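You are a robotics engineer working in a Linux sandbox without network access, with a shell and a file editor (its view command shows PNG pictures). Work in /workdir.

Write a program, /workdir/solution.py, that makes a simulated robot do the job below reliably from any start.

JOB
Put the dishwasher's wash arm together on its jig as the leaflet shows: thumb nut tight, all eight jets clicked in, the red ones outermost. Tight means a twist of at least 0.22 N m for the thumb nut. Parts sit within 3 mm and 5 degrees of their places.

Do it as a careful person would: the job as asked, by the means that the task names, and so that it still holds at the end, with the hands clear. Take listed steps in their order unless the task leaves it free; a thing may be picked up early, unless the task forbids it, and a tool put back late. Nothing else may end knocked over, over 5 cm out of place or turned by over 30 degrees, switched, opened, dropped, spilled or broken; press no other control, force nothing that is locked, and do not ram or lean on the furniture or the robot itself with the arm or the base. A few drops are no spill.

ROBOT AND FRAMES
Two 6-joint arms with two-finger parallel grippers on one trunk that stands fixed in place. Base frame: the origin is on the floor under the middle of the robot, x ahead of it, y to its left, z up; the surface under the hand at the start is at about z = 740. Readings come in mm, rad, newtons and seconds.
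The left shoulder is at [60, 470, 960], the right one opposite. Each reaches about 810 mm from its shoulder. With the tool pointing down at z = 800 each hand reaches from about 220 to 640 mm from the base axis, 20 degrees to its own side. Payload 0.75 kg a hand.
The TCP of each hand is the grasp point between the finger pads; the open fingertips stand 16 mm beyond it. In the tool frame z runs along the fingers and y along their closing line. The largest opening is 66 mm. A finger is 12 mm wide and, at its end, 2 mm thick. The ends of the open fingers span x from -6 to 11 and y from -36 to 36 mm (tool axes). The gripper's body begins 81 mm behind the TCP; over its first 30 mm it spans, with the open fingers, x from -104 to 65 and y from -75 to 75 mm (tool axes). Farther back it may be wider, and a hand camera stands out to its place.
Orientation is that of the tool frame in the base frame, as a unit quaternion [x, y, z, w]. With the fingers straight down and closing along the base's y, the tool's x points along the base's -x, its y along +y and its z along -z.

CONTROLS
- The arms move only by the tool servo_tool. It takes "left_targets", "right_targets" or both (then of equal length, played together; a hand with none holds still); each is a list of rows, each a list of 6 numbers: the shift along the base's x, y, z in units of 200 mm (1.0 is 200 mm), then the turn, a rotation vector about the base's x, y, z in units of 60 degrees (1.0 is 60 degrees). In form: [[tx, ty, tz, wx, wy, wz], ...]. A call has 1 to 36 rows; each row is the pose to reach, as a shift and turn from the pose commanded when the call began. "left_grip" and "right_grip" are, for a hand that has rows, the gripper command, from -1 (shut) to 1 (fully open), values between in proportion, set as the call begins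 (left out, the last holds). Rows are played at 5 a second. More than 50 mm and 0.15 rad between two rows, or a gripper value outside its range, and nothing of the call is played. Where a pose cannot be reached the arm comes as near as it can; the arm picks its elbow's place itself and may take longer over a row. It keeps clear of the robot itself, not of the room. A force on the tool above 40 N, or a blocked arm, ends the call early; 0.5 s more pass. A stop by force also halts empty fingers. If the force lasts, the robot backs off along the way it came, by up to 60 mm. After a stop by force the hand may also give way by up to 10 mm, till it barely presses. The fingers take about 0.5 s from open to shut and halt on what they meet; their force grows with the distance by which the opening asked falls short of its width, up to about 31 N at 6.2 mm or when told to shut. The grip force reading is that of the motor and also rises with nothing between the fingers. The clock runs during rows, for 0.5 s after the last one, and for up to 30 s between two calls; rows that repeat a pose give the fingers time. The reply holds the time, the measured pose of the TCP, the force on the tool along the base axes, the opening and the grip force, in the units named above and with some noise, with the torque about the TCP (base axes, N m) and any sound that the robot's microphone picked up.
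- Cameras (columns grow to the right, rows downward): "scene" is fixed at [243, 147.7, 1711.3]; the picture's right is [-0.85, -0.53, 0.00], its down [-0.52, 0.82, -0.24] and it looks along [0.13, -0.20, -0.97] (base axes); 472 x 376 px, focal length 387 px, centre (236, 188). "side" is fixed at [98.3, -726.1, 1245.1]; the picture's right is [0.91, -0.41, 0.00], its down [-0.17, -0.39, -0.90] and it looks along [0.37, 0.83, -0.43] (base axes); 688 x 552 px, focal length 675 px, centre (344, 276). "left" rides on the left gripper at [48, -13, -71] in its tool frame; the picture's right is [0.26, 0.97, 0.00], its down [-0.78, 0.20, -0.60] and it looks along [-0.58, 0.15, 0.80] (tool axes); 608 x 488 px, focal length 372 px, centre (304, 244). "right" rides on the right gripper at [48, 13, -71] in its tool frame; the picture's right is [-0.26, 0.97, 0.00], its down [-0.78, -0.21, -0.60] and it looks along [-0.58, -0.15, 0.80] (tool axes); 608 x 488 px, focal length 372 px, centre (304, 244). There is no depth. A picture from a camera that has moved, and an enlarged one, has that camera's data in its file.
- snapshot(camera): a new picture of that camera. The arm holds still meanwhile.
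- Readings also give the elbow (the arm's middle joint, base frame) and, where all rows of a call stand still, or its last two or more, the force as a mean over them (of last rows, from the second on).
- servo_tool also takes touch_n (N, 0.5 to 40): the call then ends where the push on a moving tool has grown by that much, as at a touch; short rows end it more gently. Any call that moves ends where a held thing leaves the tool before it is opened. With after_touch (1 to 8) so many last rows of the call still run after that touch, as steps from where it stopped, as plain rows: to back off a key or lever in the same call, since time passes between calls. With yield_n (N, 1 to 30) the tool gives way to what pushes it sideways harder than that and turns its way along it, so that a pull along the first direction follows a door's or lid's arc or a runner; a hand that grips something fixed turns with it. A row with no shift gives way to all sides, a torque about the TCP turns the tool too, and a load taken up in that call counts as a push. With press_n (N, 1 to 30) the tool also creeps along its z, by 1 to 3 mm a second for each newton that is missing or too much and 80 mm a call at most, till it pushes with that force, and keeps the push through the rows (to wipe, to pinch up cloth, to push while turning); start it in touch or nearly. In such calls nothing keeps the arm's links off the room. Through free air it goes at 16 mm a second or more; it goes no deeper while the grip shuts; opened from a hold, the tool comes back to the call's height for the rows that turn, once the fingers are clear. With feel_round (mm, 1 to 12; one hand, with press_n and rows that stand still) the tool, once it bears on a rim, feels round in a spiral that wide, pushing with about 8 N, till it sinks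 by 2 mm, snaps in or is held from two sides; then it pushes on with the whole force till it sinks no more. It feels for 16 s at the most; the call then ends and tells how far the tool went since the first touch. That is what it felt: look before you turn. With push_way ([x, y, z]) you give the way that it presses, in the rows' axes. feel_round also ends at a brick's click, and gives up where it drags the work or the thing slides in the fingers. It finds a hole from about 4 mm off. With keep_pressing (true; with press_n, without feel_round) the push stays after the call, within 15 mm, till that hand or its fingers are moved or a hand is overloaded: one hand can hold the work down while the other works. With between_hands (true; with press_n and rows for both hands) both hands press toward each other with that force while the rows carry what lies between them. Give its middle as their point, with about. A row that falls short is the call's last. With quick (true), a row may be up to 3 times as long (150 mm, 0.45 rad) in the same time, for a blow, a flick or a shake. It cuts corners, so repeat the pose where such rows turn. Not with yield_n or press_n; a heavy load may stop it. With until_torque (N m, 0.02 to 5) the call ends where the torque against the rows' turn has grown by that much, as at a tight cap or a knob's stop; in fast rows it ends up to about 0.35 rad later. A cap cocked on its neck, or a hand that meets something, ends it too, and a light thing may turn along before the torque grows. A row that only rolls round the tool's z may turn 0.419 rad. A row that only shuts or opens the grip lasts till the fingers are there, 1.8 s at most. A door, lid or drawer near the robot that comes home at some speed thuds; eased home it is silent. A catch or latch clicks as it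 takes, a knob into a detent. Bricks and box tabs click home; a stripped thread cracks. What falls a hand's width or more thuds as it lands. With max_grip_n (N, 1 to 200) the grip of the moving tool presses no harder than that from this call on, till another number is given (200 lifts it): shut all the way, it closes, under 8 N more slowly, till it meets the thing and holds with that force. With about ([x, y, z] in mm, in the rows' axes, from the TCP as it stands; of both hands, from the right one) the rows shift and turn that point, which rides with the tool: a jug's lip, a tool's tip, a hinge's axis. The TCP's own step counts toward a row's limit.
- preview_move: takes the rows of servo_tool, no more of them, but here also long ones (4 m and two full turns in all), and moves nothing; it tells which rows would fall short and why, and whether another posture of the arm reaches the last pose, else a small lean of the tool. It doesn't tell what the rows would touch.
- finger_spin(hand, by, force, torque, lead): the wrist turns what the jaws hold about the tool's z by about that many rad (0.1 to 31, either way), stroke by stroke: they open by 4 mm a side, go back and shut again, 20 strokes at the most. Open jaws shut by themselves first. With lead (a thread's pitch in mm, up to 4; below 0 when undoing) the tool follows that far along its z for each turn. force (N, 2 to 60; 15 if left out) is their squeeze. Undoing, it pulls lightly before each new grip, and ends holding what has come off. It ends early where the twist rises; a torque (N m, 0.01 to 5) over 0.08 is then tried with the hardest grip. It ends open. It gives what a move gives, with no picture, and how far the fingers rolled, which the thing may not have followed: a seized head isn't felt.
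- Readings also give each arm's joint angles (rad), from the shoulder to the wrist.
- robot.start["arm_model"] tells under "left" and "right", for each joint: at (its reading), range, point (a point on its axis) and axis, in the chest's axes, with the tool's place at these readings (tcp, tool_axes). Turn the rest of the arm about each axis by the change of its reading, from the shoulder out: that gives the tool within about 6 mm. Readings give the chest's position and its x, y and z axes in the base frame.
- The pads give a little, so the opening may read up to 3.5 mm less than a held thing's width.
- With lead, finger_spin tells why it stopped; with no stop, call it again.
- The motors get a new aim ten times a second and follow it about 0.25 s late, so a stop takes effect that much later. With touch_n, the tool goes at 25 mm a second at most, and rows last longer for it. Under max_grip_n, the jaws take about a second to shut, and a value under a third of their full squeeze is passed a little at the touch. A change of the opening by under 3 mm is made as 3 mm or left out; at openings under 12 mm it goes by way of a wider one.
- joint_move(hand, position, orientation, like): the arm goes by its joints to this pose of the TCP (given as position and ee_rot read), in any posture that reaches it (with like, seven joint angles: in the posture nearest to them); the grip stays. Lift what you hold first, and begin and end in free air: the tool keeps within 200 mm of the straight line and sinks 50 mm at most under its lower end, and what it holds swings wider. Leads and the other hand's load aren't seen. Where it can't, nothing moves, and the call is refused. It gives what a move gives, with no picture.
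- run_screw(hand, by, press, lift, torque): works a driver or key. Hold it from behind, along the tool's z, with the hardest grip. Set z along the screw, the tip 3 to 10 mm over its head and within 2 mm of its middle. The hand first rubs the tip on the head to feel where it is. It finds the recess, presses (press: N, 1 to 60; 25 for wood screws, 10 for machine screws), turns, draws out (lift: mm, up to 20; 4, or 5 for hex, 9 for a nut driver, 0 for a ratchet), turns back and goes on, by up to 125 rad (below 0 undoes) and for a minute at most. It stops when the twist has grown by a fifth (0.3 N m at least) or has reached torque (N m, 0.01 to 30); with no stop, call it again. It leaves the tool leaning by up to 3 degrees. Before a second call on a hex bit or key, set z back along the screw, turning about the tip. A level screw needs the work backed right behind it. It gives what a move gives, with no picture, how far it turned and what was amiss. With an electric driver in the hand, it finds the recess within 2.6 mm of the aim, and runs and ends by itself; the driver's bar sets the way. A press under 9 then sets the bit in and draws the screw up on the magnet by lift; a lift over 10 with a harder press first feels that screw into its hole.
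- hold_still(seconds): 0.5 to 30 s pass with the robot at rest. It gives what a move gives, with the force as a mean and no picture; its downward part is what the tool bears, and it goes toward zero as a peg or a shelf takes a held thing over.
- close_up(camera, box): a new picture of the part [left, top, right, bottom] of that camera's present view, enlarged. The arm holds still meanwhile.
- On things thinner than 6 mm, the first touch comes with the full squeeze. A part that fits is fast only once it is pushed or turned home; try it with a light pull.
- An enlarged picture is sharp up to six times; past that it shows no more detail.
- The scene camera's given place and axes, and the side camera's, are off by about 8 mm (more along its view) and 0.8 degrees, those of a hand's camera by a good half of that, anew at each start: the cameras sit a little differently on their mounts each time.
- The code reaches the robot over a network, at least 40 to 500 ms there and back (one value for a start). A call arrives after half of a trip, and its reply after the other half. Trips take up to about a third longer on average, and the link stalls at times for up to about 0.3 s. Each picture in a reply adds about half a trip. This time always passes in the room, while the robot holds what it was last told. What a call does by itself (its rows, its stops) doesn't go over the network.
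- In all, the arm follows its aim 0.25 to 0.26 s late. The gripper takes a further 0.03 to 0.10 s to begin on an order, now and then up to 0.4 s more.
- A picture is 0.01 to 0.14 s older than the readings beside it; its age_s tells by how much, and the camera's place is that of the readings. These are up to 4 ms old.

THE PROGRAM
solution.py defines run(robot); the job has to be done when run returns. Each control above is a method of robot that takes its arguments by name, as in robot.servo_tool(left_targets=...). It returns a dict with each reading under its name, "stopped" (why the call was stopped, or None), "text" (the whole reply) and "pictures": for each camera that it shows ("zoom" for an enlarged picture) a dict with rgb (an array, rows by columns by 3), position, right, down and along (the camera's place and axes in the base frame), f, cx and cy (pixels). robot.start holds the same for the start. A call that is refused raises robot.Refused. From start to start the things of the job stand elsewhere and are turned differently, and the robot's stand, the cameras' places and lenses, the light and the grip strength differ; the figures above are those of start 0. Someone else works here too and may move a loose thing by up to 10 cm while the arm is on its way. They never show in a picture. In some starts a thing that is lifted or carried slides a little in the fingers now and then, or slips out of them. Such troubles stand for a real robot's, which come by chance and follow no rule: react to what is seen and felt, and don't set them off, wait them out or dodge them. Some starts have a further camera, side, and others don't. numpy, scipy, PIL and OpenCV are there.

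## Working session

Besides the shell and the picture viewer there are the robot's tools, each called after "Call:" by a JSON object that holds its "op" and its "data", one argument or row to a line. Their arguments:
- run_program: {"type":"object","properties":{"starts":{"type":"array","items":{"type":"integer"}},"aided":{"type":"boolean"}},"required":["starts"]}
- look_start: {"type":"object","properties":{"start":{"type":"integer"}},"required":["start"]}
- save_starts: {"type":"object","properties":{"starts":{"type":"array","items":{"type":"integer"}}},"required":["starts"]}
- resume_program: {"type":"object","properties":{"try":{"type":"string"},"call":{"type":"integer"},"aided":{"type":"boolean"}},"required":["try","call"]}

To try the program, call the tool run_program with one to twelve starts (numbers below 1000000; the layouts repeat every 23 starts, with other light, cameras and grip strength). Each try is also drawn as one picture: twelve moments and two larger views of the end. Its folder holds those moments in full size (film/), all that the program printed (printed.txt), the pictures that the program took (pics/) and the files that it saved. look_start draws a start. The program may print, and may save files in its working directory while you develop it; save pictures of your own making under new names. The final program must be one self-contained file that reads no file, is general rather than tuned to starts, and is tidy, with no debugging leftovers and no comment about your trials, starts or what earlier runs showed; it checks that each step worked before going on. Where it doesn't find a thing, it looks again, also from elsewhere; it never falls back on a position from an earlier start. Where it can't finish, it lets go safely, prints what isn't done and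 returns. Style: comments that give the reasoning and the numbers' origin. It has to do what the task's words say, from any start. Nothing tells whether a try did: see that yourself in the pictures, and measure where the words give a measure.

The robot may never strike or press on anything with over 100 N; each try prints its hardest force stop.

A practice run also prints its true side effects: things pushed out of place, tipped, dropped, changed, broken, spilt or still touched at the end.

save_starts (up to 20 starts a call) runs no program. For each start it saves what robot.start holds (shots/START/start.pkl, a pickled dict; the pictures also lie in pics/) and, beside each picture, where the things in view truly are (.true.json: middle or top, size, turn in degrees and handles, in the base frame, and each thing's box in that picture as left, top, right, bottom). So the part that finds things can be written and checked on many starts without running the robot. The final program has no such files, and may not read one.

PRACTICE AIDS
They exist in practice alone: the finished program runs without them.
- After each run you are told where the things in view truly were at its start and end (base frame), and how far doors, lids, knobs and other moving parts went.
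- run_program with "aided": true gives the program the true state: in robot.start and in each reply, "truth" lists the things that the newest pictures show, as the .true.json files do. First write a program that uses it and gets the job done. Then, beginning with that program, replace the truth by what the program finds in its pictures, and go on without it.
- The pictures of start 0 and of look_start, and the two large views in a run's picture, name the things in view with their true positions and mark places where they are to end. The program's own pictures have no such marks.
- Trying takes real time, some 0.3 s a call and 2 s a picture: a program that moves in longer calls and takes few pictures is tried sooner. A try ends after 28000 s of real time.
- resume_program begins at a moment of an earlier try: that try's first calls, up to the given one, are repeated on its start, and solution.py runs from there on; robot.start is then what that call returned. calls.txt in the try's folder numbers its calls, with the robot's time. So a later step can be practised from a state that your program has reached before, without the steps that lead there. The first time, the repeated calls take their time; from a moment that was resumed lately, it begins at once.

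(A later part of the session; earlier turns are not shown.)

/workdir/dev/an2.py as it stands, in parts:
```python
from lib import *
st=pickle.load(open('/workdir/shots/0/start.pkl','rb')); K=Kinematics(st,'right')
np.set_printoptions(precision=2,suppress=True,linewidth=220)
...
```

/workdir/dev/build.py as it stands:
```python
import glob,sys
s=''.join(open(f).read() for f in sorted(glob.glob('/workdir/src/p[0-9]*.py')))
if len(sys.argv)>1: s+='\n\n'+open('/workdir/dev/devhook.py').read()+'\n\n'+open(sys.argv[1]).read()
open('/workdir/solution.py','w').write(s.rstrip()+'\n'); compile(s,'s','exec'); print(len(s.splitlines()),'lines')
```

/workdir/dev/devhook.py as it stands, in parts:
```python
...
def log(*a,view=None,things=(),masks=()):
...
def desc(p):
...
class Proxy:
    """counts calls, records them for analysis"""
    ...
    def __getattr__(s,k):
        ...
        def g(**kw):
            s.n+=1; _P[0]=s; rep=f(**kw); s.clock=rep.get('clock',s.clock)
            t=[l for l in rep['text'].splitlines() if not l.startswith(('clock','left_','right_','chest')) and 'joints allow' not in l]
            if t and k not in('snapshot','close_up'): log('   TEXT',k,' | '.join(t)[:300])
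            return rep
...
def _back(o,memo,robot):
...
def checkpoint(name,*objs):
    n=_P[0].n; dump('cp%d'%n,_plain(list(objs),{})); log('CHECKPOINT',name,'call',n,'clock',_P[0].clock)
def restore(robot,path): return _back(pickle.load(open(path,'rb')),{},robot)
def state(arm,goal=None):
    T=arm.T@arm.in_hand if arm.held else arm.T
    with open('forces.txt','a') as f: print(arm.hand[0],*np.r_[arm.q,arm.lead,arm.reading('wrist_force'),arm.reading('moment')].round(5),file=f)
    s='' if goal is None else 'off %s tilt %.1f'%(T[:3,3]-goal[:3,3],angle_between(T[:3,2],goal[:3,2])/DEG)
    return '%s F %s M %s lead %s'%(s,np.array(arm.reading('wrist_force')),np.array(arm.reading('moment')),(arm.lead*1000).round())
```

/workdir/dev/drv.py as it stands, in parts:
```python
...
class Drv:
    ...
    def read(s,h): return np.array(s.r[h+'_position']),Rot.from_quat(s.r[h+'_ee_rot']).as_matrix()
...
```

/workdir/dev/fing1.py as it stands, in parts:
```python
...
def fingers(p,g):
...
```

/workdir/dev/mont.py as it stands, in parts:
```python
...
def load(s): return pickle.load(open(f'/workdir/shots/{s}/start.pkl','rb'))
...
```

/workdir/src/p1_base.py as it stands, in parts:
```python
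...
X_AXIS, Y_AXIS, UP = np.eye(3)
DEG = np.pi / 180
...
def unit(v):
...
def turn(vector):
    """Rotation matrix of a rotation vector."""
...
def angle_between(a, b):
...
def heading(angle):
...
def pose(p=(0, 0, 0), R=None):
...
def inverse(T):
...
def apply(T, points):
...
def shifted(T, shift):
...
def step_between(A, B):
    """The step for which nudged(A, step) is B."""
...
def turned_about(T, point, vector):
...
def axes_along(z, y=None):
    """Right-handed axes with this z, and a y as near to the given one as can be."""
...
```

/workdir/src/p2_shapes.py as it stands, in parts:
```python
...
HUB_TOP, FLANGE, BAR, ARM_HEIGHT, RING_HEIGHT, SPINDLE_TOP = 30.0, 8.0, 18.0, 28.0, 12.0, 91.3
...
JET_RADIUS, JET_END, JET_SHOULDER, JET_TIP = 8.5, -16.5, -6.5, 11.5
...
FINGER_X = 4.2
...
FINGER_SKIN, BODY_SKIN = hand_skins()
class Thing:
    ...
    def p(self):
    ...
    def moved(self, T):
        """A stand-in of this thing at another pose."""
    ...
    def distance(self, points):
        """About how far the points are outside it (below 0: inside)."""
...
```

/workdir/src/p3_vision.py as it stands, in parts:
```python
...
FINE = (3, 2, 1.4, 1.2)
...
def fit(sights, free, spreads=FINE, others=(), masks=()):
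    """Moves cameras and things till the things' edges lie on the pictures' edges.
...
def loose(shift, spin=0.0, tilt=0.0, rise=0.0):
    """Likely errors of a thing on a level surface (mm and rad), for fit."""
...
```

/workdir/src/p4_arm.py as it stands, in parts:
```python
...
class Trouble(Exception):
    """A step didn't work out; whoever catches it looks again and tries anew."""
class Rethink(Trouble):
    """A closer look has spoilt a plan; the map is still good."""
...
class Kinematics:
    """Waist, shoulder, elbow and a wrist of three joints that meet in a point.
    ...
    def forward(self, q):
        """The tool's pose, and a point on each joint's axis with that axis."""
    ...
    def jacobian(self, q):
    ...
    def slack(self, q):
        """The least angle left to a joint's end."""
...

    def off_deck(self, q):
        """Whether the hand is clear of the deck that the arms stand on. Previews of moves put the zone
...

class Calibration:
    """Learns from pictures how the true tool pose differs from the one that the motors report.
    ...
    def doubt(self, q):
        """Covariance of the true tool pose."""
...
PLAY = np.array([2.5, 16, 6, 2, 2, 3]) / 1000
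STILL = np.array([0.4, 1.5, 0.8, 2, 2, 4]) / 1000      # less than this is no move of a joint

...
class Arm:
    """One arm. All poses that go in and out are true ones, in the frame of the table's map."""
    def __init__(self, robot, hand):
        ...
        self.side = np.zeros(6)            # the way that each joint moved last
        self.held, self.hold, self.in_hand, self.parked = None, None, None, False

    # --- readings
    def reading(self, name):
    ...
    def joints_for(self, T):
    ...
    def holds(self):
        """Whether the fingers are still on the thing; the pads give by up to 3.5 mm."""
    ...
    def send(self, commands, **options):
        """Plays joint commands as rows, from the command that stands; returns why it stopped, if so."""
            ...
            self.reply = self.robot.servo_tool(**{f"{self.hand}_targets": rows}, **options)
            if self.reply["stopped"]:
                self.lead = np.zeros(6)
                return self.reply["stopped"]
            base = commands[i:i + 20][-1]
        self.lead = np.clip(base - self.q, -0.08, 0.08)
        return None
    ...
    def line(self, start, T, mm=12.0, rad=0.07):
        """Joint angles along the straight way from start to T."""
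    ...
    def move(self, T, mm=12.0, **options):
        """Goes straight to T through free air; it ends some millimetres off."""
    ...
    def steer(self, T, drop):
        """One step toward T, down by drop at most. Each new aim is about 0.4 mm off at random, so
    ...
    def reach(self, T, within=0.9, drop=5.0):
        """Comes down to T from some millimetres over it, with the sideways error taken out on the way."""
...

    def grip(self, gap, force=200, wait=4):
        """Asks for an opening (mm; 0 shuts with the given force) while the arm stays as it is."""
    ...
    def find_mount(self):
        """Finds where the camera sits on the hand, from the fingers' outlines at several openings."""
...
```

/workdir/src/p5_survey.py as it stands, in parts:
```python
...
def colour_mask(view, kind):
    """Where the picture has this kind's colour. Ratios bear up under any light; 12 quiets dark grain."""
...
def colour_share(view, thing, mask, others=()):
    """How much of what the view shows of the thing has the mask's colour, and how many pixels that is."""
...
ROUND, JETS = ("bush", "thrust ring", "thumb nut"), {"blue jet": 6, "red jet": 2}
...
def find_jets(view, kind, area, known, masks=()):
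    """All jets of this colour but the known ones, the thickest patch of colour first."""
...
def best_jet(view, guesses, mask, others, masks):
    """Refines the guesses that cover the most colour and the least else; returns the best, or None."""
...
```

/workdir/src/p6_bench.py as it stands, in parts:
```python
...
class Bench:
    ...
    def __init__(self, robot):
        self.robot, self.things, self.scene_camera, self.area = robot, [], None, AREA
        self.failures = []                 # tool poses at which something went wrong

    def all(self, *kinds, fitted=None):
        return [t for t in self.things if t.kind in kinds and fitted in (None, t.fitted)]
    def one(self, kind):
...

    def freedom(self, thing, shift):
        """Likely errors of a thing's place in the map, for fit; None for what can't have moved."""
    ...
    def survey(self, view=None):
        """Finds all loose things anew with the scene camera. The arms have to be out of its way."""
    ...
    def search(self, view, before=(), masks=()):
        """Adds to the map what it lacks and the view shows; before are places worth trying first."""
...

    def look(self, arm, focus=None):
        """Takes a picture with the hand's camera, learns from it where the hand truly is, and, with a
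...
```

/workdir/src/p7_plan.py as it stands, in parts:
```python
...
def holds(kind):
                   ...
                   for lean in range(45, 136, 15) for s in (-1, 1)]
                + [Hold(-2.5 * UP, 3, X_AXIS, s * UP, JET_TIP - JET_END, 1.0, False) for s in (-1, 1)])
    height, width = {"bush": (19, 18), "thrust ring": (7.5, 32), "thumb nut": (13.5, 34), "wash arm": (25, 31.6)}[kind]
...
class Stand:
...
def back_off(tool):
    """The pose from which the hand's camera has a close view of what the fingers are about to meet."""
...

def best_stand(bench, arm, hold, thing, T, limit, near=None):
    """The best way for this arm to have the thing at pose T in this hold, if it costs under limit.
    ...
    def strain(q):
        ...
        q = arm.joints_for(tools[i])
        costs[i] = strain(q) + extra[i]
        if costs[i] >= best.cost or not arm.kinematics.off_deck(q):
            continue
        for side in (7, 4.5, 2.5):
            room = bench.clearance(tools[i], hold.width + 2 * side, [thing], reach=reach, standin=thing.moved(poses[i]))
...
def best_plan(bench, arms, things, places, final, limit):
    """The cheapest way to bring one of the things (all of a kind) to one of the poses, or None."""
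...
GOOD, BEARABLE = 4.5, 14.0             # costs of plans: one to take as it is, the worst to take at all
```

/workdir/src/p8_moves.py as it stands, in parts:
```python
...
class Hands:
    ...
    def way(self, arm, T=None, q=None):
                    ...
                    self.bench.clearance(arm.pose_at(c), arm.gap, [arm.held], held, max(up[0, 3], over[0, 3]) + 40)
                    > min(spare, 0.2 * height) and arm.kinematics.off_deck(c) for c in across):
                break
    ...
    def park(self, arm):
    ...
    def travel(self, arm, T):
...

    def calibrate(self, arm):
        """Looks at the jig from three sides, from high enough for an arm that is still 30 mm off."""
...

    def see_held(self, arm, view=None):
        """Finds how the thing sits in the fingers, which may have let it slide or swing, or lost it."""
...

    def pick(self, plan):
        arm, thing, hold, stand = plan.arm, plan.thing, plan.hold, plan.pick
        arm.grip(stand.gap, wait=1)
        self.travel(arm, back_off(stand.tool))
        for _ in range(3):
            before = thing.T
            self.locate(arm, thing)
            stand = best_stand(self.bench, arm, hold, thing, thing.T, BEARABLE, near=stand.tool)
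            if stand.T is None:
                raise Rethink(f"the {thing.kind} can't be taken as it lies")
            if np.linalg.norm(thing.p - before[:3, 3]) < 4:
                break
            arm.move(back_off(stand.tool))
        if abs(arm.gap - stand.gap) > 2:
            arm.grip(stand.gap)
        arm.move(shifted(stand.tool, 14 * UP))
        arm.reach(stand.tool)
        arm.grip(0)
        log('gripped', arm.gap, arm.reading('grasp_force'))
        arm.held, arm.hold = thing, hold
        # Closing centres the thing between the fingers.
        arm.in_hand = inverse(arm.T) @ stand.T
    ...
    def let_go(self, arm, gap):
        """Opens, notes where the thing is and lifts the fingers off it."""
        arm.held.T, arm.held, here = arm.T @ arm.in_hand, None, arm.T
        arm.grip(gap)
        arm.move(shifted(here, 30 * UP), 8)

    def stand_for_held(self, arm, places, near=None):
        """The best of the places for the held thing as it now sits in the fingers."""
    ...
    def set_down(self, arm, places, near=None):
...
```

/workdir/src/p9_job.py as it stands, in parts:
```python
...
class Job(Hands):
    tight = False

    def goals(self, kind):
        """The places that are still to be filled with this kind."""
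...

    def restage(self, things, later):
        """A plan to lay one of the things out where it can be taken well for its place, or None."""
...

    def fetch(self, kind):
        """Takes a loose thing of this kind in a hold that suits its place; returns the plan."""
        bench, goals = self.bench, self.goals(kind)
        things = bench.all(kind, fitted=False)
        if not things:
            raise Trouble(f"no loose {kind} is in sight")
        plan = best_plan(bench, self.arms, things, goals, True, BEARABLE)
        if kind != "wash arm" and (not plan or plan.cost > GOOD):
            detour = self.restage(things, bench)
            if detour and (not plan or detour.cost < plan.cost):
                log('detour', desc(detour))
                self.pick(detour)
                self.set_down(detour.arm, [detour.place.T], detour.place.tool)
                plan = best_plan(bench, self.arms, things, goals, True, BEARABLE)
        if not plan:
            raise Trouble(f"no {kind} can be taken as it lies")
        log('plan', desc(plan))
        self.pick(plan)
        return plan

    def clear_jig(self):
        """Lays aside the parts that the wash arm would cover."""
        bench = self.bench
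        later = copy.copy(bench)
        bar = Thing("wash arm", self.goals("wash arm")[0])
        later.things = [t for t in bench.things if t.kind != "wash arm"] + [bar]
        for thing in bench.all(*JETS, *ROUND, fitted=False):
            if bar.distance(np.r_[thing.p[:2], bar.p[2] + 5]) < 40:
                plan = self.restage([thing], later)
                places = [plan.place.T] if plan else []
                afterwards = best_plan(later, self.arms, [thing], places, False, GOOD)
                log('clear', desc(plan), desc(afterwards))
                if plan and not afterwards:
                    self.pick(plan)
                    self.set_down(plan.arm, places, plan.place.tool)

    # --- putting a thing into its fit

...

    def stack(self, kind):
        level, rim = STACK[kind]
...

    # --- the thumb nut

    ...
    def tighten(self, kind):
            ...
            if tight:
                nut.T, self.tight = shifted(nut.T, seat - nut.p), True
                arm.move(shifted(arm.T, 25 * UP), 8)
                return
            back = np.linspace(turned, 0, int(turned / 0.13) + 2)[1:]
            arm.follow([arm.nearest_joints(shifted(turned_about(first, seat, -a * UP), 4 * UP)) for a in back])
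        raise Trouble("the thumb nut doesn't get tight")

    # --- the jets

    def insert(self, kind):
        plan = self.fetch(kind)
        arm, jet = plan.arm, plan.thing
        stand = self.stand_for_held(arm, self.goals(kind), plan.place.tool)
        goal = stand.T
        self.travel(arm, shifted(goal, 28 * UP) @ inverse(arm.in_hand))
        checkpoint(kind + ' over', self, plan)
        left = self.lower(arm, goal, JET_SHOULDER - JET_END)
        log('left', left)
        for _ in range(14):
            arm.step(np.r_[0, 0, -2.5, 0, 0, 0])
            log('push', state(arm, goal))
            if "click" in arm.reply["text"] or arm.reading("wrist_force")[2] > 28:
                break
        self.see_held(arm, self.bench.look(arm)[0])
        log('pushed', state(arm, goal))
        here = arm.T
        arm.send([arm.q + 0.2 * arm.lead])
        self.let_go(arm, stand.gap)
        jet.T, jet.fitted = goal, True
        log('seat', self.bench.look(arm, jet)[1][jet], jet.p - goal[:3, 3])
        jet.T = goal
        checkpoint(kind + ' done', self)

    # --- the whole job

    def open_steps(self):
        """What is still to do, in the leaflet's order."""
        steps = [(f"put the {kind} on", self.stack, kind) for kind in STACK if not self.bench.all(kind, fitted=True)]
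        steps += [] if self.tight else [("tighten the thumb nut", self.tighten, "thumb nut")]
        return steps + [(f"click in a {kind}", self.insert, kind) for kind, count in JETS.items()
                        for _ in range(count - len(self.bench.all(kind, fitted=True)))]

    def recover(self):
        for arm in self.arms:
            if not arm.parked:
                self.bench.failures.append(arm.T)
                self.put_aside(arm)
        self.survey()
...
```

```bash
cd /workdir && cp -r src src_bak5 && python - <<'E'
import re
def sub(f,a,b,n=1):
    s=open(f).read(); assert s.count(a)>=1,(f,a); open(f,'w').write(s.replace(a,b) if n==0 else s.replace(a,b,n))
f='src/p4_arm.py'
s=open(f).read()
i=s.index('    def off_deck'); j=s.index('class Calibration')
s=s[:i]+'''    def deck_room(self, q):
        """How far the hand is from the deck that the arms stand on. Previews of moves put the zone that
        the robot keeps out of at 122 mm before and 135 mm below the shoulders; 4 mm are added."""
        finger = FINGER_SKIN + 20 * Y_AXIS
        points = apply(self.forward(q)[0], np.vstack([BODY_SKIN, finger, finger * [1, -1, 1]]))
        return ((points - self.shoulder)[:, [0, 2]] - [126, -131]).max(1).min()


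'''+s[j:]
open(f,'w').write(s)
sub(f,'''STILL = np''','''STIFFNESS = np.array([150, 170, 150, 25, 135, 12]) * 1000.0      # N mm a rad, from pushes on the jig
STILL = np''')
sub(f,'''        self.held, self.hold, self.in_hand, self.parked = None, None, None, False
''','''        self.held, self.hold, self.in_hand = None, None, None
        self.parked = self.calibrated = self.snapped = False
''')
sub(f,'''            if self.reply["stopped"]:
''','''            self.snapped |= any(line.startswith("heard") and "snap" in line for line in self.reply["text"].splitlines())
            if self.reply["stopped"]:
''')
sub(f,'-0.08, 0.08)','-0.2, 0.2)')
sub(f,'''    def grip(self, gap''','''    def press(self, point, force):
        """Pushes straight down at the point, harder step by step, till a snap or that force; then eases off.

        A command straight below would push sideways about as hard, so each joint gets its share of the load."""
        rate = self.kinematics.jacobian(self.q).T @ np.r_[-UP, np.cross(point - self.T[:3, 3], -UP)] / STIFFNESS
        added = hardest = 0.0
        for _ in range(10):
            push = self.reading("wrist_force")[2]
            hardest = max(hardest, push)
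            if self.snapped or push > force - 1.5:
                break
            more = min(force - push, 7)
            if self.send([self.q + self.lead + more * rate]):
                return force
            added += more
            log('press', state(self, self.goal))
        self.send([self.q + self.lead - min(added, max(self.reading("wrist_force")[2] - 3, 0)) * rate])
        log('eased', state(self, self.goal))
        return hardest

    def grip(self, gap''')
f='src/p7_plan.py'
sub(f,'''        costs[i] = strain(q) + extra[i]
        if costs[i] >= best.cost or not arm.kinematics.off_deck(q):
            continue
''','''        costs[i] = strain(q) + extra[i] + 12 / max(arm.kinematics.deck_room(q), 1e-3) ** 1.2
        if costs[i] >= best.cost:
            continue
''')
sub(f,'JET_TIP - JET_END, 1.0, False','JET_TIP - JET_END, 2.0, False')
sub(f,'''def best_stand(''','''def lookout(arm, tool, point):
    """A pose farther back, from which the camera looks down on the point and sees its surroundings."""
    z = tool[:3, 2]
    # With the camera on the lower side of a leaning hand the view is nearly level: straighten up for it.
    pitch = unit(np.cross(z, -UP)) * max(0, -0.7 * tool[2, 0])
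    for share in (1, 0.7, 0.4):
        T = turned_about(shifted(tool, 22 * UP - 55 * z), point, share * pitch)
        if arm.kinematics.slack(arm.joints_for(T)) > 0.03:
            return T
    return shifted(back_off(tool), 15 * UP - 15 * z)


def best_stand(''')
f='src/p8_moves.py'
sub(f,'arm.kinematics.off_deck(c)','arm.kinematics.deck_room(c) > 0')
s=open(f).read()
i=s.index('    def calibrate'); j=s.index('    def see_held')
s=s[:i]+'''    def outlooks(self, arm, point):
        """Poses that look at a point from three sides, from high enough for an arm that is still 30 mm off."""
        bearing = np.arctan2(*(point - arm.kinematics.shoulder)[1::-1])
        for lean, aside, roll in ((20, 0, 0), (35, 30, 60), (35, -30, -60)):
            z = np.sin(lean * DEG) * heading(bearing + aside * DEG) - np.cos(lean * DEG) * UP
            R = axes_along(z, heading(bearing + (aside + 90) * DEG)) @ turn(roll * DEG * UP)
            yield pose(point + 160 * UP - 40 * heading(bearing), R)

    def calibrate(self, arm):
        for T in self.outlooks(arm, self.bench.one("jig").p):
            self.travel(arm, T)
            if not arm.mount_known:
                arm.find_mount()
            self.bench.look(arm)
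        arm.calibrated = True

    def locate(self, arm, thing):
        """Looks down on a thing that is about to be taken, and at whether the rest is still as mapped."""
        view, support = self.bench.look(arm, thing)
        share, count = support.pop(thing)
        log('locate', thing.kind, share, count, [(t.kind, round(s, 2), n) for t, (s, n) in support.items() if s < 0.45 and n > 15])
        for other, (agreeing, shown) in support.items():
            if agreeing < 0.2 and shown > 40 and not other.fitted and self.bench.doubt(other):
                raise Trouble(f"the {other.kind} has been moved")
        if thing.kind in JETS:
            # From afar a jet may have been taken the wrong way round, and it may have rolled since.
            others, masks = [t for t in self.bench.things if t is not thing], arm.masks()
            guesses = [thing.moved(thing.T), thing.moved(thing.T @ pose(-3 * UP, turn(np.pi * Y_AXIS)))]
            if share < 0.7 or best_jet(view, guesses, colour_mask(view, thing.kind), others, masks) is not guesses[0]:
                found = find_jets(view, thing.kind, np.column_stack([thing.p[:2] - 70, thing.p[:2] + 70]), others, masks)
                if not found:
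                    raise Trouble(f"a {thing.kind} isn't where it was")
                log('refound', [step_between(thing.T, t.T)[:3] for t in found], angle_between(thing.axis, found[0].axis) / DEG, view=view, things=found, masks=masks)
                thing.T = min(found, key=lambda t: np.linalg.norm(t.p - thing.p)).T
        elif share < 0.55 or count < 15:
            raise Trouble(f"the {thing.kind} isn't where it was")

'''+s[j:]
i=s.index('    def pick('); j=s.index('        if abs(arm.gap - stand.gap) > 2')
s=s[:i]+'''    def pick(self, plan):
        arm, thing, hold, stand = plan.arm, plan.thing, plan.hold, plan.pick

        def anew():
            better = best_stand(self.bench, arm, hold, thing, thing.T, max(2 * plan.pick.cost + 1, GOOD), stand.tool)
            if better.T is None:
                self.bench.failures.append(stand.tool)
                raise Rethink(f"the {thing.kind} can't be taken as it lies")
            return better

        arm.grip(stand.gap, wait=1)
        self.travel(arm, lookout(arm, stand.tool, thing.p))
        self.locate(arm, thing)
        stand = anew()
        arm.move(back_off(stand.tool), 18)
        share, count = self.bench.look(arm, thing)[1][thing]
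        log('close', share, count)
        if share < 0.5:
            raise Rethink(f"the {thing.kind} isn't where it was")
        stand = anew()
'''+s[j:]
s=s.replace('''        arm.held.T, arm.held, here = arm.T @ arm.in_hand, None, arm.T
        arm.grip(gap)
''','''        arm.held.T, arm.held, here = arm.T @ arm.in_hand, None, arm.T
        if gap > arm.hold.width + 6:
            arm.grip(arm.hold.width + 2)       # barely open, the fingers keep a jet from rolling off
        arm.grip(gap, wait=2)
''')
s=s.rstrip()+'\n'
open(f,'w').write(s)
f='src/p6_bench.py'
sub(f,'''        self.failures = []                 # tool poses at which something went wrong
''','''        self.failures = []                 # tool poses at which something went wrong
        self.doubted = []                  # places at which a thing seemed to be missing
''')
sub(f,'''    def freedom(self''','''    def doubt(self, thing):
        """Whether this is the first time that the thing seems to be missing from that place."""
        self.doubted.append(thing.p)
        return all(np.linalg.norm(p - thing.p) > 5 for p in self.doubted[:-1])

    def freedom(self''')
sub(f,'''    def look(self, arm''','''    def find_in_place(self, view, kind, goals, rises, masks=()):
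        """A thing of this kind that sits in one of these places, or is stuck so far over it; else None."""
        best, best_score, mask = None, 0.55, colour_mask(view, kind)
        for thing in (Thing(kind, shifted(goal, rise * UP)) for rise in rises for goal in goals):
            share, count = fit({view: [thing]}, {thing: loose(0.4, 0.004, 0.015, 1.5)}, (4,) + FINE, self.things, masks)[0][thing]
            share *= min(1, colour_share(view, thing, mask, masks)[0] / 0.5)
            if count > 15 and share > best_score:
                best, best_score = thing, share
            if best_score > 0.72:
                break
        log('in place', kind, best_score, best and best.p - goals[0][:3, 3], view=view, things=[best] if best else [], masks=masks)
        return best

    def look(self, arm''')
f='src/p9_job.py'
s=open(f).read()
s=s.replace('''    tight = False

''','''    cleared = tight = False

''')
s=s.replace('''    def restage(self''','''    def rises(self, kind):
        """Heights over its goal at which a thing may have come to rest, the right one first."""
        if kind in JETS:
            return [0, 3.5, 7]
        return np.r_[THREAD * (kind == "thumb nut"), np.arange(3, SPINDLE_TOP - STACK[kind][0], 3)]

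    def loose_things(self, kind):
        """The things of this kind that aren't fitted yet. If the map has none, the hands' cameras search:
        first the jig, into which a thing may have slid, then the bench all round it."""
        bench, middle = self.bench, self.bench.one("jig").p
        for shift in ([0, 0, 0], [0, 130, 0], [0, -130, 0], [-130, 110, 0], [-130, -110, 0], [0, 260, 0], [0, -260, 0]):
            arm = min(self.arms, key=lambda a: np.linalg.norm(middle + shift - a.kinematics.shoulder))
            for T in self.outlooks(arm, middle + shift):
                if bench.all(kind, fitted=False):
                    return bench.all(kind, fitted=False)
                arm.grip(60, wait=1)
                self.travel(arm, T)
                view = bench.look(arm)[0]
                bench.things += filter(None, [bench.find_in_place(view, kind, self.goals(kind), self.rises(kind), arm.masks())])
                bench.search(view, masks=arm.masks())
        raise Trouble(f"no loose {kind} is in sight")

    def restage(self''')
i=s.index('    def fetch'); j=s.index('    # --- putting a thing into its fit')
s=s[:i]+'''    def fetch(self, kind):
        """Takes a loose thing of this kind in a hold that suits its place; returns the plan."""
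        bench, goals, things = self.bench, self.goals(kind), self.loose_things(kind)
        plan = best_plan(bench, self.arms, things, goals, True, BEARABLE)
        if kind != "wash arm" and (not plan or plan.cost > GOOD):
            detour = self.restage(things, bench)
            if detour and (not plan or detour.cost < plan.cost):
                log('detour', desc(detour))
                self.pick(detour)
                self.set_down(detour.arm, [detour.place.T], detour.place.tool)
                plan = best_plan(bench, self.arms, things, goals, True, BEARABLE)
        if not plan:
            raise Trouble(f"no {kind} can be taken as it lies")
        log('plan', desc(plan))
        self.pick(plan)
        return plan

    def clear_jig(self, kind):
        """Lays aside the parts that this one, once in its place, would make hard to take."""
        bench, later = self.bench, copy.copy(self.bench)
        bar = Thing(kind, self.goals(kind)[0])
        later.things = [t for t in bench.things if t.kind != kind] + [bar]
        for thing in bench.all(*JETS, *ROUND, fitted=False):
            if bar.distance(np.r_[thing.p[:2], bar.p[2] + 5]) < 40 and thing.kind != "bush":
                plan = self.restage([thing], later)
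                places = [plan.place.T] if plan else []
                afterwards = best_plan(later, self.arms, [thing], places, False, 2.5)
                log('clear', desc(plan), desc(afterwards))
                if plan and not afterwards:
                    self.pick(plan)
                    self.set_down(plan.arm, places, plan.place.tool)
        self.cleared = True

'''+s[j:]
i=s.index('    def stack'); j=s.index('    # --- the thumb nut')
s=s[:i]+'''    def confirm(self, arm, thing, goal, rises):
        """Looks for a thing that has just been let go in its place, and corrects the map."""
        self.bench.things.remove(thing)
        seen = self.bench.find_in_place(self.bench.look(arm)[0], thing.kind, [goal], rises, arm.masks())
        if not seen:
            raise Trouble(f"the {thing.kind} isn't in its place")
        thing.T = seen.T
        self.bench.things.append(thing)

    def stack(self, kind):
        (level, rim), rises = STACK[kind], self.rises(kind)
        thing, goal = self.loose_things(kind)[0], self.goals(kind)[0]
        if np.linalg.norm(thing.p - goal[:3, 3] - rises[0] * UP) > 2.5:
            plan = self.fetch(kind)
            arm, stand = plan.arm, self.stand_for_held(plan.arm, [plan.place.T], plan.place.tool)
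            goal = stand.T
            self.travel(arm, shifted(goal, (SPINDLE_TOP - level + 20) * UP) @ inverse(arm.in_hand))
            checkpoint(kind + ' over', self, plan)
            if rim < SPINDLE_TOP:
                arm.move(shifted(self.line_up(arm, goal, SPINDLE_TOP - level + 8), (rim - level + 14) * UP), 6)
            left = self.lower(arm, goal, rim - level)
            log('left', left)
            self.let_go(arm, stand.gap)
            self.confirm(arm, thing, goal, rises)
            if np.linalg.norm(thing.p - goal[:3, 3] - rises[0] * UP) > 2.5:
                raise Rethink(f"the {kind} is stuck over its place")
        thing.T, thing.fitted = shifted(goal, rises[0] * UP), True

'''+s[j:]
s=s.replace('''                nut.T, self.tight = shifted(nut.T, seat - nut.p), True
                arm.move(shifted(arm.T, 25 * UP), 8)
                return
''','''                arm.move(shifted(arm.T, 25 * UP), 8)
                self.confirm(arm, nut, pose(seat), np.arange(0, 12, 3))
                if nut.p[2] > seat[2] + 2.5:
                    raise Trouble("the thumb nut binds before it is down")
                nut.T, self.tight = pose(seat), True
                return
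''')
i=s.index('    # --- the jets')
s=s[:i]+'''    # --- the jets

    def plug(self, kind):
        """Brings a jet into a hole and pushes it as hard as the fingers' friction allows; returns the jet."""
        plan = self.fetch(kind)
        arm, jet = plan.arm, plan.thing
        stand = self.stand_for_held(arm, self.goals(kind), plan.place.tool)
        self.travel(arm, shifted(stand.T, 28 * UP) @ inverse(arm.in_hand))
        checkpoint(kind + ' over', self, plan)
        arm.snapped, arm.goal = False, stand.T
        left = self.lower(arm, stand.T, JET_SHOULDER - JET_END)
        log('left', left)
        arm.press((arm.T @ arm.in_hand)[:3, 3], 22)
        jet.fitted = arm.snapped
        self.let_go(arm, stand.gap)
        if jet.fitted:
            jet.T = stand.T
        else:
            self.confirm(arm, jet, stand.T, self.rises(kind))
        return jet

    def press_home(self, jet, goal):
        """Presses on the tip of a jet that stands in its hole, with the shut fingers."""
        hold = holds(jet.kind)[0]
        stand, arm = min(((best_stand(self.bench, a, hold, jet, jet.T, BEARABLE, a.T), a) for a in self.arms),
                         key=lambda option: option[0].cost)
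        if stand.T is None:
            raise Trouble(f"a {jet.kind} is out of reach for pressing")
        # The hand leans, so the lower edge of the fingers' ends is what touches.
        edge = np.array([FINGER_X - 5, 0, 16])
        self.travel(arm, shifted(stand.tool, 32 * UP))
        self.confirm(arm, jet, goal, self.rises(jet.kind))
        arm.grip(0, wait=2)
        tool = shifted(stand.tool, jet.p + JET_TIP * UP - apply(stand.tool, edge))
        arm.snapped, arm.goal = False, tool
        arm.reach(shifted(tool, 1.5 * UP))
        for _ in range(6):
            if arm.reading("wrist_force")[2] < 4.5:
                arm.steer(shifted(tool, -10 * UP), 1.5)
        # Such fits take 25 N at most; the robot stops by itself at 40.
        borne = arm.press(apply(arm.T, edge), 35)
        arm.move(shifted(arm.T, 25 * UP), 8)
        if not arm.snapped:
            arm.grip(40)
            self.confirm(arm, jet, goal, self.rises(jet.kind))
            if borne < 33 or jet.p[2] > goal[2, 3] + 0.5:
                raise Rethink(f"a {jet.kind} doesn't click in")
        jet.T, jet.fitted = goal, True

    def insert(self, kind):
        def hole_of(jet):
            return next((T for T in self.goals(kind) if np.linalg.norm((jet.p - T[:3, 3]) * [1, 1, 0.3]) < 4), None)

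        jet = next((t for t in self.loose_things(kind) if hole_of(t) is not None), None) or self.plug(kind)
        if not jet.fitted:
            self.press_home(jet, hole_of(jet))

    # --- the whole job

    def open_steps(self):
        """What is still to do, in the leaflet's order."""
        steps = [] if self.cleared else [("clear the jig", self.clear_jig, "wash arm")]
        steps += [(f"put the {kind} on", self.stack, kind) for kind in STACK if not self.bench.all(kind, fitted=True)]
        steps += [] if self.tight else [("tighten the thumb nut", self.tighten, "thumb nut")]
        return steps + [(f"click in a {kind}", self.insert, kind) for kind, count in JETS.items()
                        for _ in range(count - len(self.bench.all(kind, fitted=True)))]

    def take_stock(self):
        """Frees the hands, maps the bench anew and sees to it that both arms are calibrated."""
        for arm in self.arms:
            if not arm.parked:
                self.bench.failures.append(arm.T)
                self.put_aside(arm)
        self.survey()
        for arm in self.arms:
            if not arm.calibrated:
                self.calibrate(arm)

    def work(self, astray=True, most=99):
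        failures = 0
        while self.open_steps() and failures < 7 and most:
            name, step, kind = self.open_steps()[0]
            try:
                if astray:
                    self.take_stock()
                    checkpoint('stock', self)
                step(kind)
                failures, astray = 0, False
                most -= 1
                checkpoint('DONE ' + name, self)
            except (Trouble, self.bench.robot.Refused) as trouble:
                log('TROUBLE', name, trouble)
                failures += 1
                astray = not isinstance(trouble, Rethink) or failures > 2
        for arm in self.arms:
            self.put_aside(arm)
            self.park(arm)
'''
open(f,'w').write(s)
f='dev/devhook.py'
sub(f,"and 'joints allow' not in l]","and 'joints allow' not in l and 'stops so far' not in l]")
sub(f,"def restore(robot,path): return _back(pickle.load(open(path,'rb')),{},robot)","""def restore(robot,path):
    o=_back(pickle.load(open(path,'rb')),{},robot); H=o[0]
    for k in('failures','doubted'): H.bench.__dict__.setdefault(k,[])
    for a in H.arms:
        for k,v in dict(calibrated=True,snapped=False,hold=None).items(): a.__dict__.setdefault(k,v)
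    return o""")
E
cat > dev/e11.py <<'E'
def run(robot):
    H,=restore(robot,'/workdir/runs/015_start0/cp314.pkl'); H.tight=H.cleared=True
    H.work(False,4)
E
cat > dev/full.py <<'E'
def run(robot):
    H=Job(Proxy(robot))
    try: H.work()
    except Exception: log('CRASH',traceback.format_exc()); print(traceback.format_exc())
    print('open',[s[0] for s in H.open_steps()],'clock',H.bench.robot.clock)
E
cat > dev/S <<'E'
#!/bin/bash
# short log: only plans and troubles
for r in "$@"; do for d in /workdir/runs/$r*; do echo "== $d"; grep -E 'TROUBLE|CRASH|Error|DONE|TEXT|plan|detour|clear|left |refound|in place|stroke' $d/log.txt | grep -v ' look \| mount ' | sed 's/  */ /g; s/\[ /[/g; s/ \]/]/g; s/CHECKPOINT //; s/TEXT servo_tool //' | cut -c1-170; done; done
E
chmod +x dev/S; python dev/build.py dev/e11.py
```

```text
1928 lines
```

Call:
{"op": "resume_program", "data": {
  "try": "015_start0",
  "call": 314
}}

```text
start 0: the program ran to its end; ended at 1044 s after 276 calls; force stops 0; side effects: none; picture: runs/020_start0/film.png
truly, at the start (base frame, mm): bearing bush middle [457.0, -252.0, 758.0], turned -45.0 degrees; wash arm middle [554.0, -67.0, 755.0], turned -92.0 degrees; thrust ring middle [356.0, -177.0, 747.0], turned 94.0 degrees; thumb nut middle [362.0, -240.0, 750.0], turned -140.0 degrees; blue jet middle [426.0, 111.0, 750.0], turned 167.0 degrees; blue jet middle [387.0, -91.0, 750.0], turned 94.0 degrees; blue jet middle [460.0, -135.0, 756.0], turned -19.0 degrees; red jet middle [467.0, 152.0, 750.0], turned 12.0 degrees; blue jet middle [251.0, 144.0, 748.0], turned -174.0 degrees; blue jet middle [360.0, 181.0, 750.0], turned 163.0 degrees; blue jet middle [328.0, -112.0, 750.0], turned -147.0 degrees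; red jet middle [335.0, -64.0, 750.0], turned 75.0 degrees; jet drainer middle [345.0, 60.0, 749.0], turned -90.0 degrees; scrap tray middle [385.0, 300.0, 756.0], turned -90.0 degrees; knurled nut middle [475.0, 445.0, 890.0], turned -90.0 degrees; spray guard middle [475.0, 445.0, 872.0], turned -90.0 degrees
truly, at the end (base frame, mm): bearing bush middle [470.0, -60.0, 788.0], turned -120.0 degrees; wash arm middle [470.0, -60.0, 793.0], turned -90.0 degrees; thrust ring middle [470.0, -60.0, 813.0], turned 135.0 degrees; thumb nut middle [470.0, -60.0, 828.0], turned 101.0 degrees; blue jet middle [470.0, -106.0, 802.0], turned -101.0 degrees; blue jet middle [470.0, -142.0, 802.0], turned -106.0 degrees; blue jet middle [460.0, -135.0, 756.0], turned -19.0 degrees; red jet middle [467.0, 152.0, 750.0], turned 12.0 degrees; blue jet middle [251.0, 144.0, 748.0], turned -174.0 degrees; blue jet middle [471.0, 22.0, 802.0], turned -156.0 degrees; blue jet middle [469.0, -178.0, 802.0], turned -105.0 degrees; red jet middle [335.0, -64.0, 750.0], turned 75.0 degrees
```

```bash
cd /workdir; dev/L 020 | grep -v 'look .* score 0.[6789]' | grep -v 'lower\|held\|line up' | cut -c1-150 | head -90
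```

```text
 1 plan blue jet [362. 159. 750.] l[3.8: 2.6 l40 g5 > 1.2 l45 g14]
 13 locate blue jet 0.84 81 []
 13 TROUBLE click in a blue jet the blue jet can't be taken as it lies
 19 detour blue jet [325. -132. 749.] r[1.5: 0.8 l3 g14 > 0.7 l0 g14]
 30 locate blue jet 0.92 70 []
 32 close 0.90 116
 36 reach 4 [0.68 1.13 0.06 -0.34 0.16 -0.23]
 37 gripped 15.50 31.30
 52 reach 5 [-0.81 0.76 -1.02 -0.02 0.37 0.28]
 56 plan blue jet [361. -202. 750.] r[2.1: 0.9 l45 g14 > 1.1 l45 g14]
 64 locate blue jet 0.82 77 []
 66 close 0.81 134
 69 reach 3 [-0.31 0.86 0.37 0.17 0.1 0.1]
 71 gripped 15.50 30.50
 82 CHECKPOINT blue jet over call 364 clock 661.00
 94 left 7.54
 96 press off [-1.49 -0.85 0.58] tilt 0.2 F [9.1 6.2 6.3] M [0.16 -0.1 -0.02] lead [-7. 45. 3. -26. 12. 0.]
 98 press off [-1.6 -0.87 0.27] tilt 0.3 F [13.9 10.5 15.1] M [0.35 -0.15 -0.17] lead [-7. 65. 15. -52. 10. -1.]
 100 TEXT servo_tool heard: snap
 100 press off [-1.37 -1.86 -2.09] tilt 0.8 F [21. 14.4 18.9] M [0.42 -0.08 -0.19] lead [-9. 83. 25. -75. 17. -1.]
 103 eased off [-1.33 -2.08 -2.4] tilt 0.8 F [9.1 8. 0.1] M [-0.14 -0.22 -0.13] lead [-8. 38. -5. -14. 27. -7.]
 113 CHECKPOINT DONE click in a blue jet call 380 clock 678.10
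 118 detour blue jet [384. -115. 749.] r[1.6: 0.7 l14 g14 > 0.7 l15 g14]
 123 locate blue jet 0.81 73 []
 125 close 0.85 114
 129 reach 5 [0.07 0.45 0.49 0.2 -0.12 0.04]
 130 gripped 15.50 30.80
 150 reach 7 [1.32 0.95 0.15 0.17 -0.16 0.05]
 155 plan blue jet [298. -222. 750.] r[2.9: 1.7 l45 g14 > 1.2 l45 g14]
 161 locate blue jet 0.24 78 []
 162 #021 refound [array([-0.25, 0.01, -0.03])] 0.52
 164 close 0.75 129
 167 reach 4 [-0.03 0.04 -0.76 -0.24 0.12 0.2]
 169 gripped 15.50 31.10
 180 CHECKPOINT blue jet over call 425 clock 759.80
 198 left 1.09
 200 press off [-0. 0.32 0.99] tilt 0.7 F [2.5 1.2 15.6] M [0.26 0.02 0.03] lead [-9. 60. 4. -22. 7. -4.]
 202 TEXT servo_tool heard: snap
 202 press off [-0.3 0.25 -0.04] tilt 0.7 F [10.1 9.6 20.8] M [0.39 -0.04 0.02] lead [-10. 78. 14. -48. 8. -2.]
 204 eased off [-0.26 0.38 -0.07] tilt 0.6 F [1. 1.8 4.5] M [-0.03 0. 0.07] lead [-10. 38. -11. 3. 13. -5.]
 209 CHECKPOINT DONE click in a blue jet call 444 clock 779.80
 213 detour blue jet [427. 89. 749.] l[3.7: 1.2 l28 g14 > 2.1 l30 g14]
 225 locate blue jet 0.85 72 []
 227 close 0.84 109
 231 reach 4 [-0.14 -0.22 -0.82 0.14 -0.14 0.12]
 233 gripped 15.50 31.40
 261 reach 6 [-0.15 -1.22 0.46 -0.32 -0.01 -0.02]
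 264 plan blue jet [321. -160. 750.] r[2.6: 1.4 l45 g14 > 1.2 l45 g14]
 274 locate blue jet 0.81 75 []
 277 close 0.72 100
 282 reach 5 [0.07 -0.01 0.23 -0.08 0.08 -0.03]
 283 gripped 15.50 31.10
 295 CHECKPOINT blue jet over call 495 clock 887.30
 317 left 0.70
 319 press off [0.07 0.84 0.63] tilt 0.8 F [0.9 0.7 18.] M [0.32 0.06 -0.01] lead [-6. 63. 4. -26. 6. -8.]
 321 TEXT servo_tool heard: snap
 321 press off [0.04 0.33 -0.5] tilt 1.0 F [5. 4.5 23.2] M [0.29 0.01 0.01] lead [-6. 75. 11. -40. 7. -1.]
 323 eased off [0.19 0.5 -0.58] tilt 0.9 F [-2.1 -4.4 10.4] M [-0.03 0.14 0.1] lead [-6. 40. -12. -0. 13. -3.]
 328 CHECKPOINT DONE click in a blue jet call 517 clock 911.70
 331 detour blue jet [361. 159. 750.] l[4.3: 0.7 l0 g14 > 1.6 l30 g14]
 343 locate blue jet 0.79 73 []
 345 close 0.83 117
 347 reach 3 [0.69 -0.87 -0.67 0.16 0.22 0.04]
 349 gripped 26.80 30.80
 371 reach 6 [-1.43 -1.07 -0.27 -0.06 -0.1 -0.32]
 375 plan blue jet [322. -160. 750.] r[3.2: 1.8 l45 g14 > 1.4 l45 g14]
 386 locate blue jet 0.22 73 []
 386 #046 refound [array([0.65, -3.05, 0.3])] 4.03
 389 close 0.76 125
 393 reach 3 [0.06 1.02 -0.46 -0.01 0.02 -0.09]
 394 gripped 15.50 30.80
 409 CHECKPOINT blue jet over call 563 clock 1008.10
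 432 left 0.67
 434 press off [0.02 0.33 0.5] tilt 0.7 F [3.5 3.7 17.8] M [-0.03 -0.25 -0.09] lead [-5. 32. 64. -16. -62. 73.]
 437 TEXT servo_tool heard: snap
 437 press off [0.26 0.24 -1.68] tilt 0.8 F [6.9 7.7 22.6] M [0.04 -0.36 -0.01] lead [-2. 47. 71. -4. -50. 79.]
 439 eased off [0.14 0.24 -1.91] tilt 0.3 F [-1.5 -3.7 2.9] M [0.09 0.1 0.07] lead [-3. 2. 49. -53. -59. 87.]
 444 CHECKPOINT DONE click in a blue jet call 586 clock 1032.50
```

```bash
cd /workdir && cat > dev/k1.py <<'E'
import sys; sys.path.insert(0,'dev')
exec(open('dev/lib.py').read())
st=pickle.load(open('shots/0/start.pkl','rb'))
K={h[0]:Kinematics(st,h) for h in('left','right')}
D=[]
for run in sys.argv[1:]:
  for f in glob.glob(f'runs/{run}*/forces.txt'):
    L=[l.split() for l in open(f)]
    A=np.array([l[1:] for l in L],float); q,lead,F,M=A[:,:6],A[:,6:12],A[:,12:15],A[:,15:18]
    tau=np.array([K[l[0]].jacobian(a).T@np.r_[f/1000,m] for l,a,f,m in zip(L,q,F,M)])
    tags=[l for l in open(f.replace('forces','log')) if ' lead ' in l]
    for i,t in enumerate(tags):
        if ' press ' in t or ' eased ' in t:
            D.append(np.r_[lead[i]-lead[i-1],tau[i]-tau[i-1]])
D=np.array(D); print(len(D))
for j in range(6):
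    a,b=D[:,j],D[:,6+j]; print(j,(a@b/(a@a)).round(1),(b@b/(a@b)).round(1),np.corrcoef(a,b)[0,1].round(2),np.abs(a).max().round(3))
E
python dev/k1.py 020; dev/L 020 | grep -v 'look .* score 0.[6789]' | sed 's/ M \[.*//' | awk '/call 495/,/call 517/'
```

```text
13
0 19.2 9564.9 0.05 0.004
1 -272.5 -279.2 -0.99 0.045
2 -385.5 -400.3 -0.98 0.03
3 -61.2 -61.5 -1.0 0.061
4 -61.3 -351.2 -0.36 0.012
5 1.3 88.4 0.14 0.013
 295 CHECKPOINT blue jet over call 495 clock 887.30
 296 #037 held blue jet [0.83] [0.04 0.03 -0.03 0.03 0.38 0.]
 296 line up [6.71 -12.64 -9.98 -4.87 1.26 -0.05]
 299 #039 held blue jet [0.84] [-0.12 -0.03 0.17 0.04 -0.15 0.02]
 299 line up [-0.06 0.1 -4.37 0.3 -0.31 -0.]
 300 lower 0 off [0.58 0.49 19.8] tilt 0.2 F [-0.9 -0.4 0.5]
 300 lower 0 off [0.26 0.44 15.65] tilt 0.2 F [-0.8 -1.5 0.6]
 301 lower 0 off [0.82 0.52 14.88] tilt 0.0 F [-0.2 -0.7 1.3]
 302 lower 0 off [1.68 -0.84 12.38] tilt 0.3 F [0.5 0.2 0.7]
 303 lower 0 off [0.42 -0.5 11.63] tilt 0.3 F [1.8 1.3 1.6]
 304 lower 0 off [-0.27 -0.29 10.5] tilt 0.3 F [1. 0.1 0.8]
 305 lower 0 off [-0.67 -0. 7.97] tilt 0.3 F [-0.6 0.6 2.4]
 307 lower 0 off [-0.24 0.04 5.76] tilt 0.3 F [0. 0.3 1.6]
 309 lower 0 off [-0.23 0.11 3.94] tilt 0.3 F [0.7 0.4 1.6]
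 311 lower 0 off [-0.13 0.03 1.64] tilt 0.3 F [0.5 1. 2.]
 313 lower 0 off [-0.42 0.44 1.04] tilt 0.5 F [-0.7 0.6 3.2]
 315 lower 0 off [-0.24 0.85 0.93] tilt 0.6 F [-1. -1.3 5.]
 317 lower 0 off [0.08 0.96 0.83] tilt 0.7 F [-3.3 -3.3 7.4]
 317 left 0.70
 319 press off [0.07 0.84 0.63] tilt 0.8 F [0.9 0.7 18.]
 321 TEXT servo_tool heard: snap
 321 press off [0.04 0.33 -0.5] tilt 1.0 F [5. 4.5 23.2]
 323 eased off [0.19 0.5 -0.58] tilt 0.9 F [-2.1 -4.4 10.4]
 328 CHECKPOINT DONE click in a blue jet call 517 clock 911.70
```

```bash
cd /workdir && python - <<'E'
f='src/p4_arm.py'
s=open(f).read()
s=s.replace('[150, 170, 150, 25, 135, 12]','[250, 275, 390, 61, 135, 40]')
i=s.index('        rate = self.kinematics.jacobian(self.q).T'); j=s.index('    def grip(self, gap')
s=s[:i]+'''        lever = np.vstack([np.eye(3), np.cross(point - self.T[:3, 3], np.eye(3)).T])
        rate = self.kinematics.jacobian(self.q).T @ lever / STIFFNESS[:, None]
        hardest = 0.0
        for _ in range(10):
            felt = np.array(self.reading("wrist_force"))
            hardest = max(hardest, felt[2])
            if self.snapped or felt[2] > force - 1.5:
                break
            if self.send([self.q + self.lead + rate @ np.r_[0.6 * felt[:2], -min(force - felt[2], 8)]]):
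                return force
            log('press', state(self, self.goal))
        self.send([self.q + self.lead + rate @ (0.85 * felt)])
        log('eased', state(self, self.goal))
        return hardest

'''+s[j:]
open(f,'w').write(s)
E
python dev/build.py dev/full.py
```

```text
1929 lines
```

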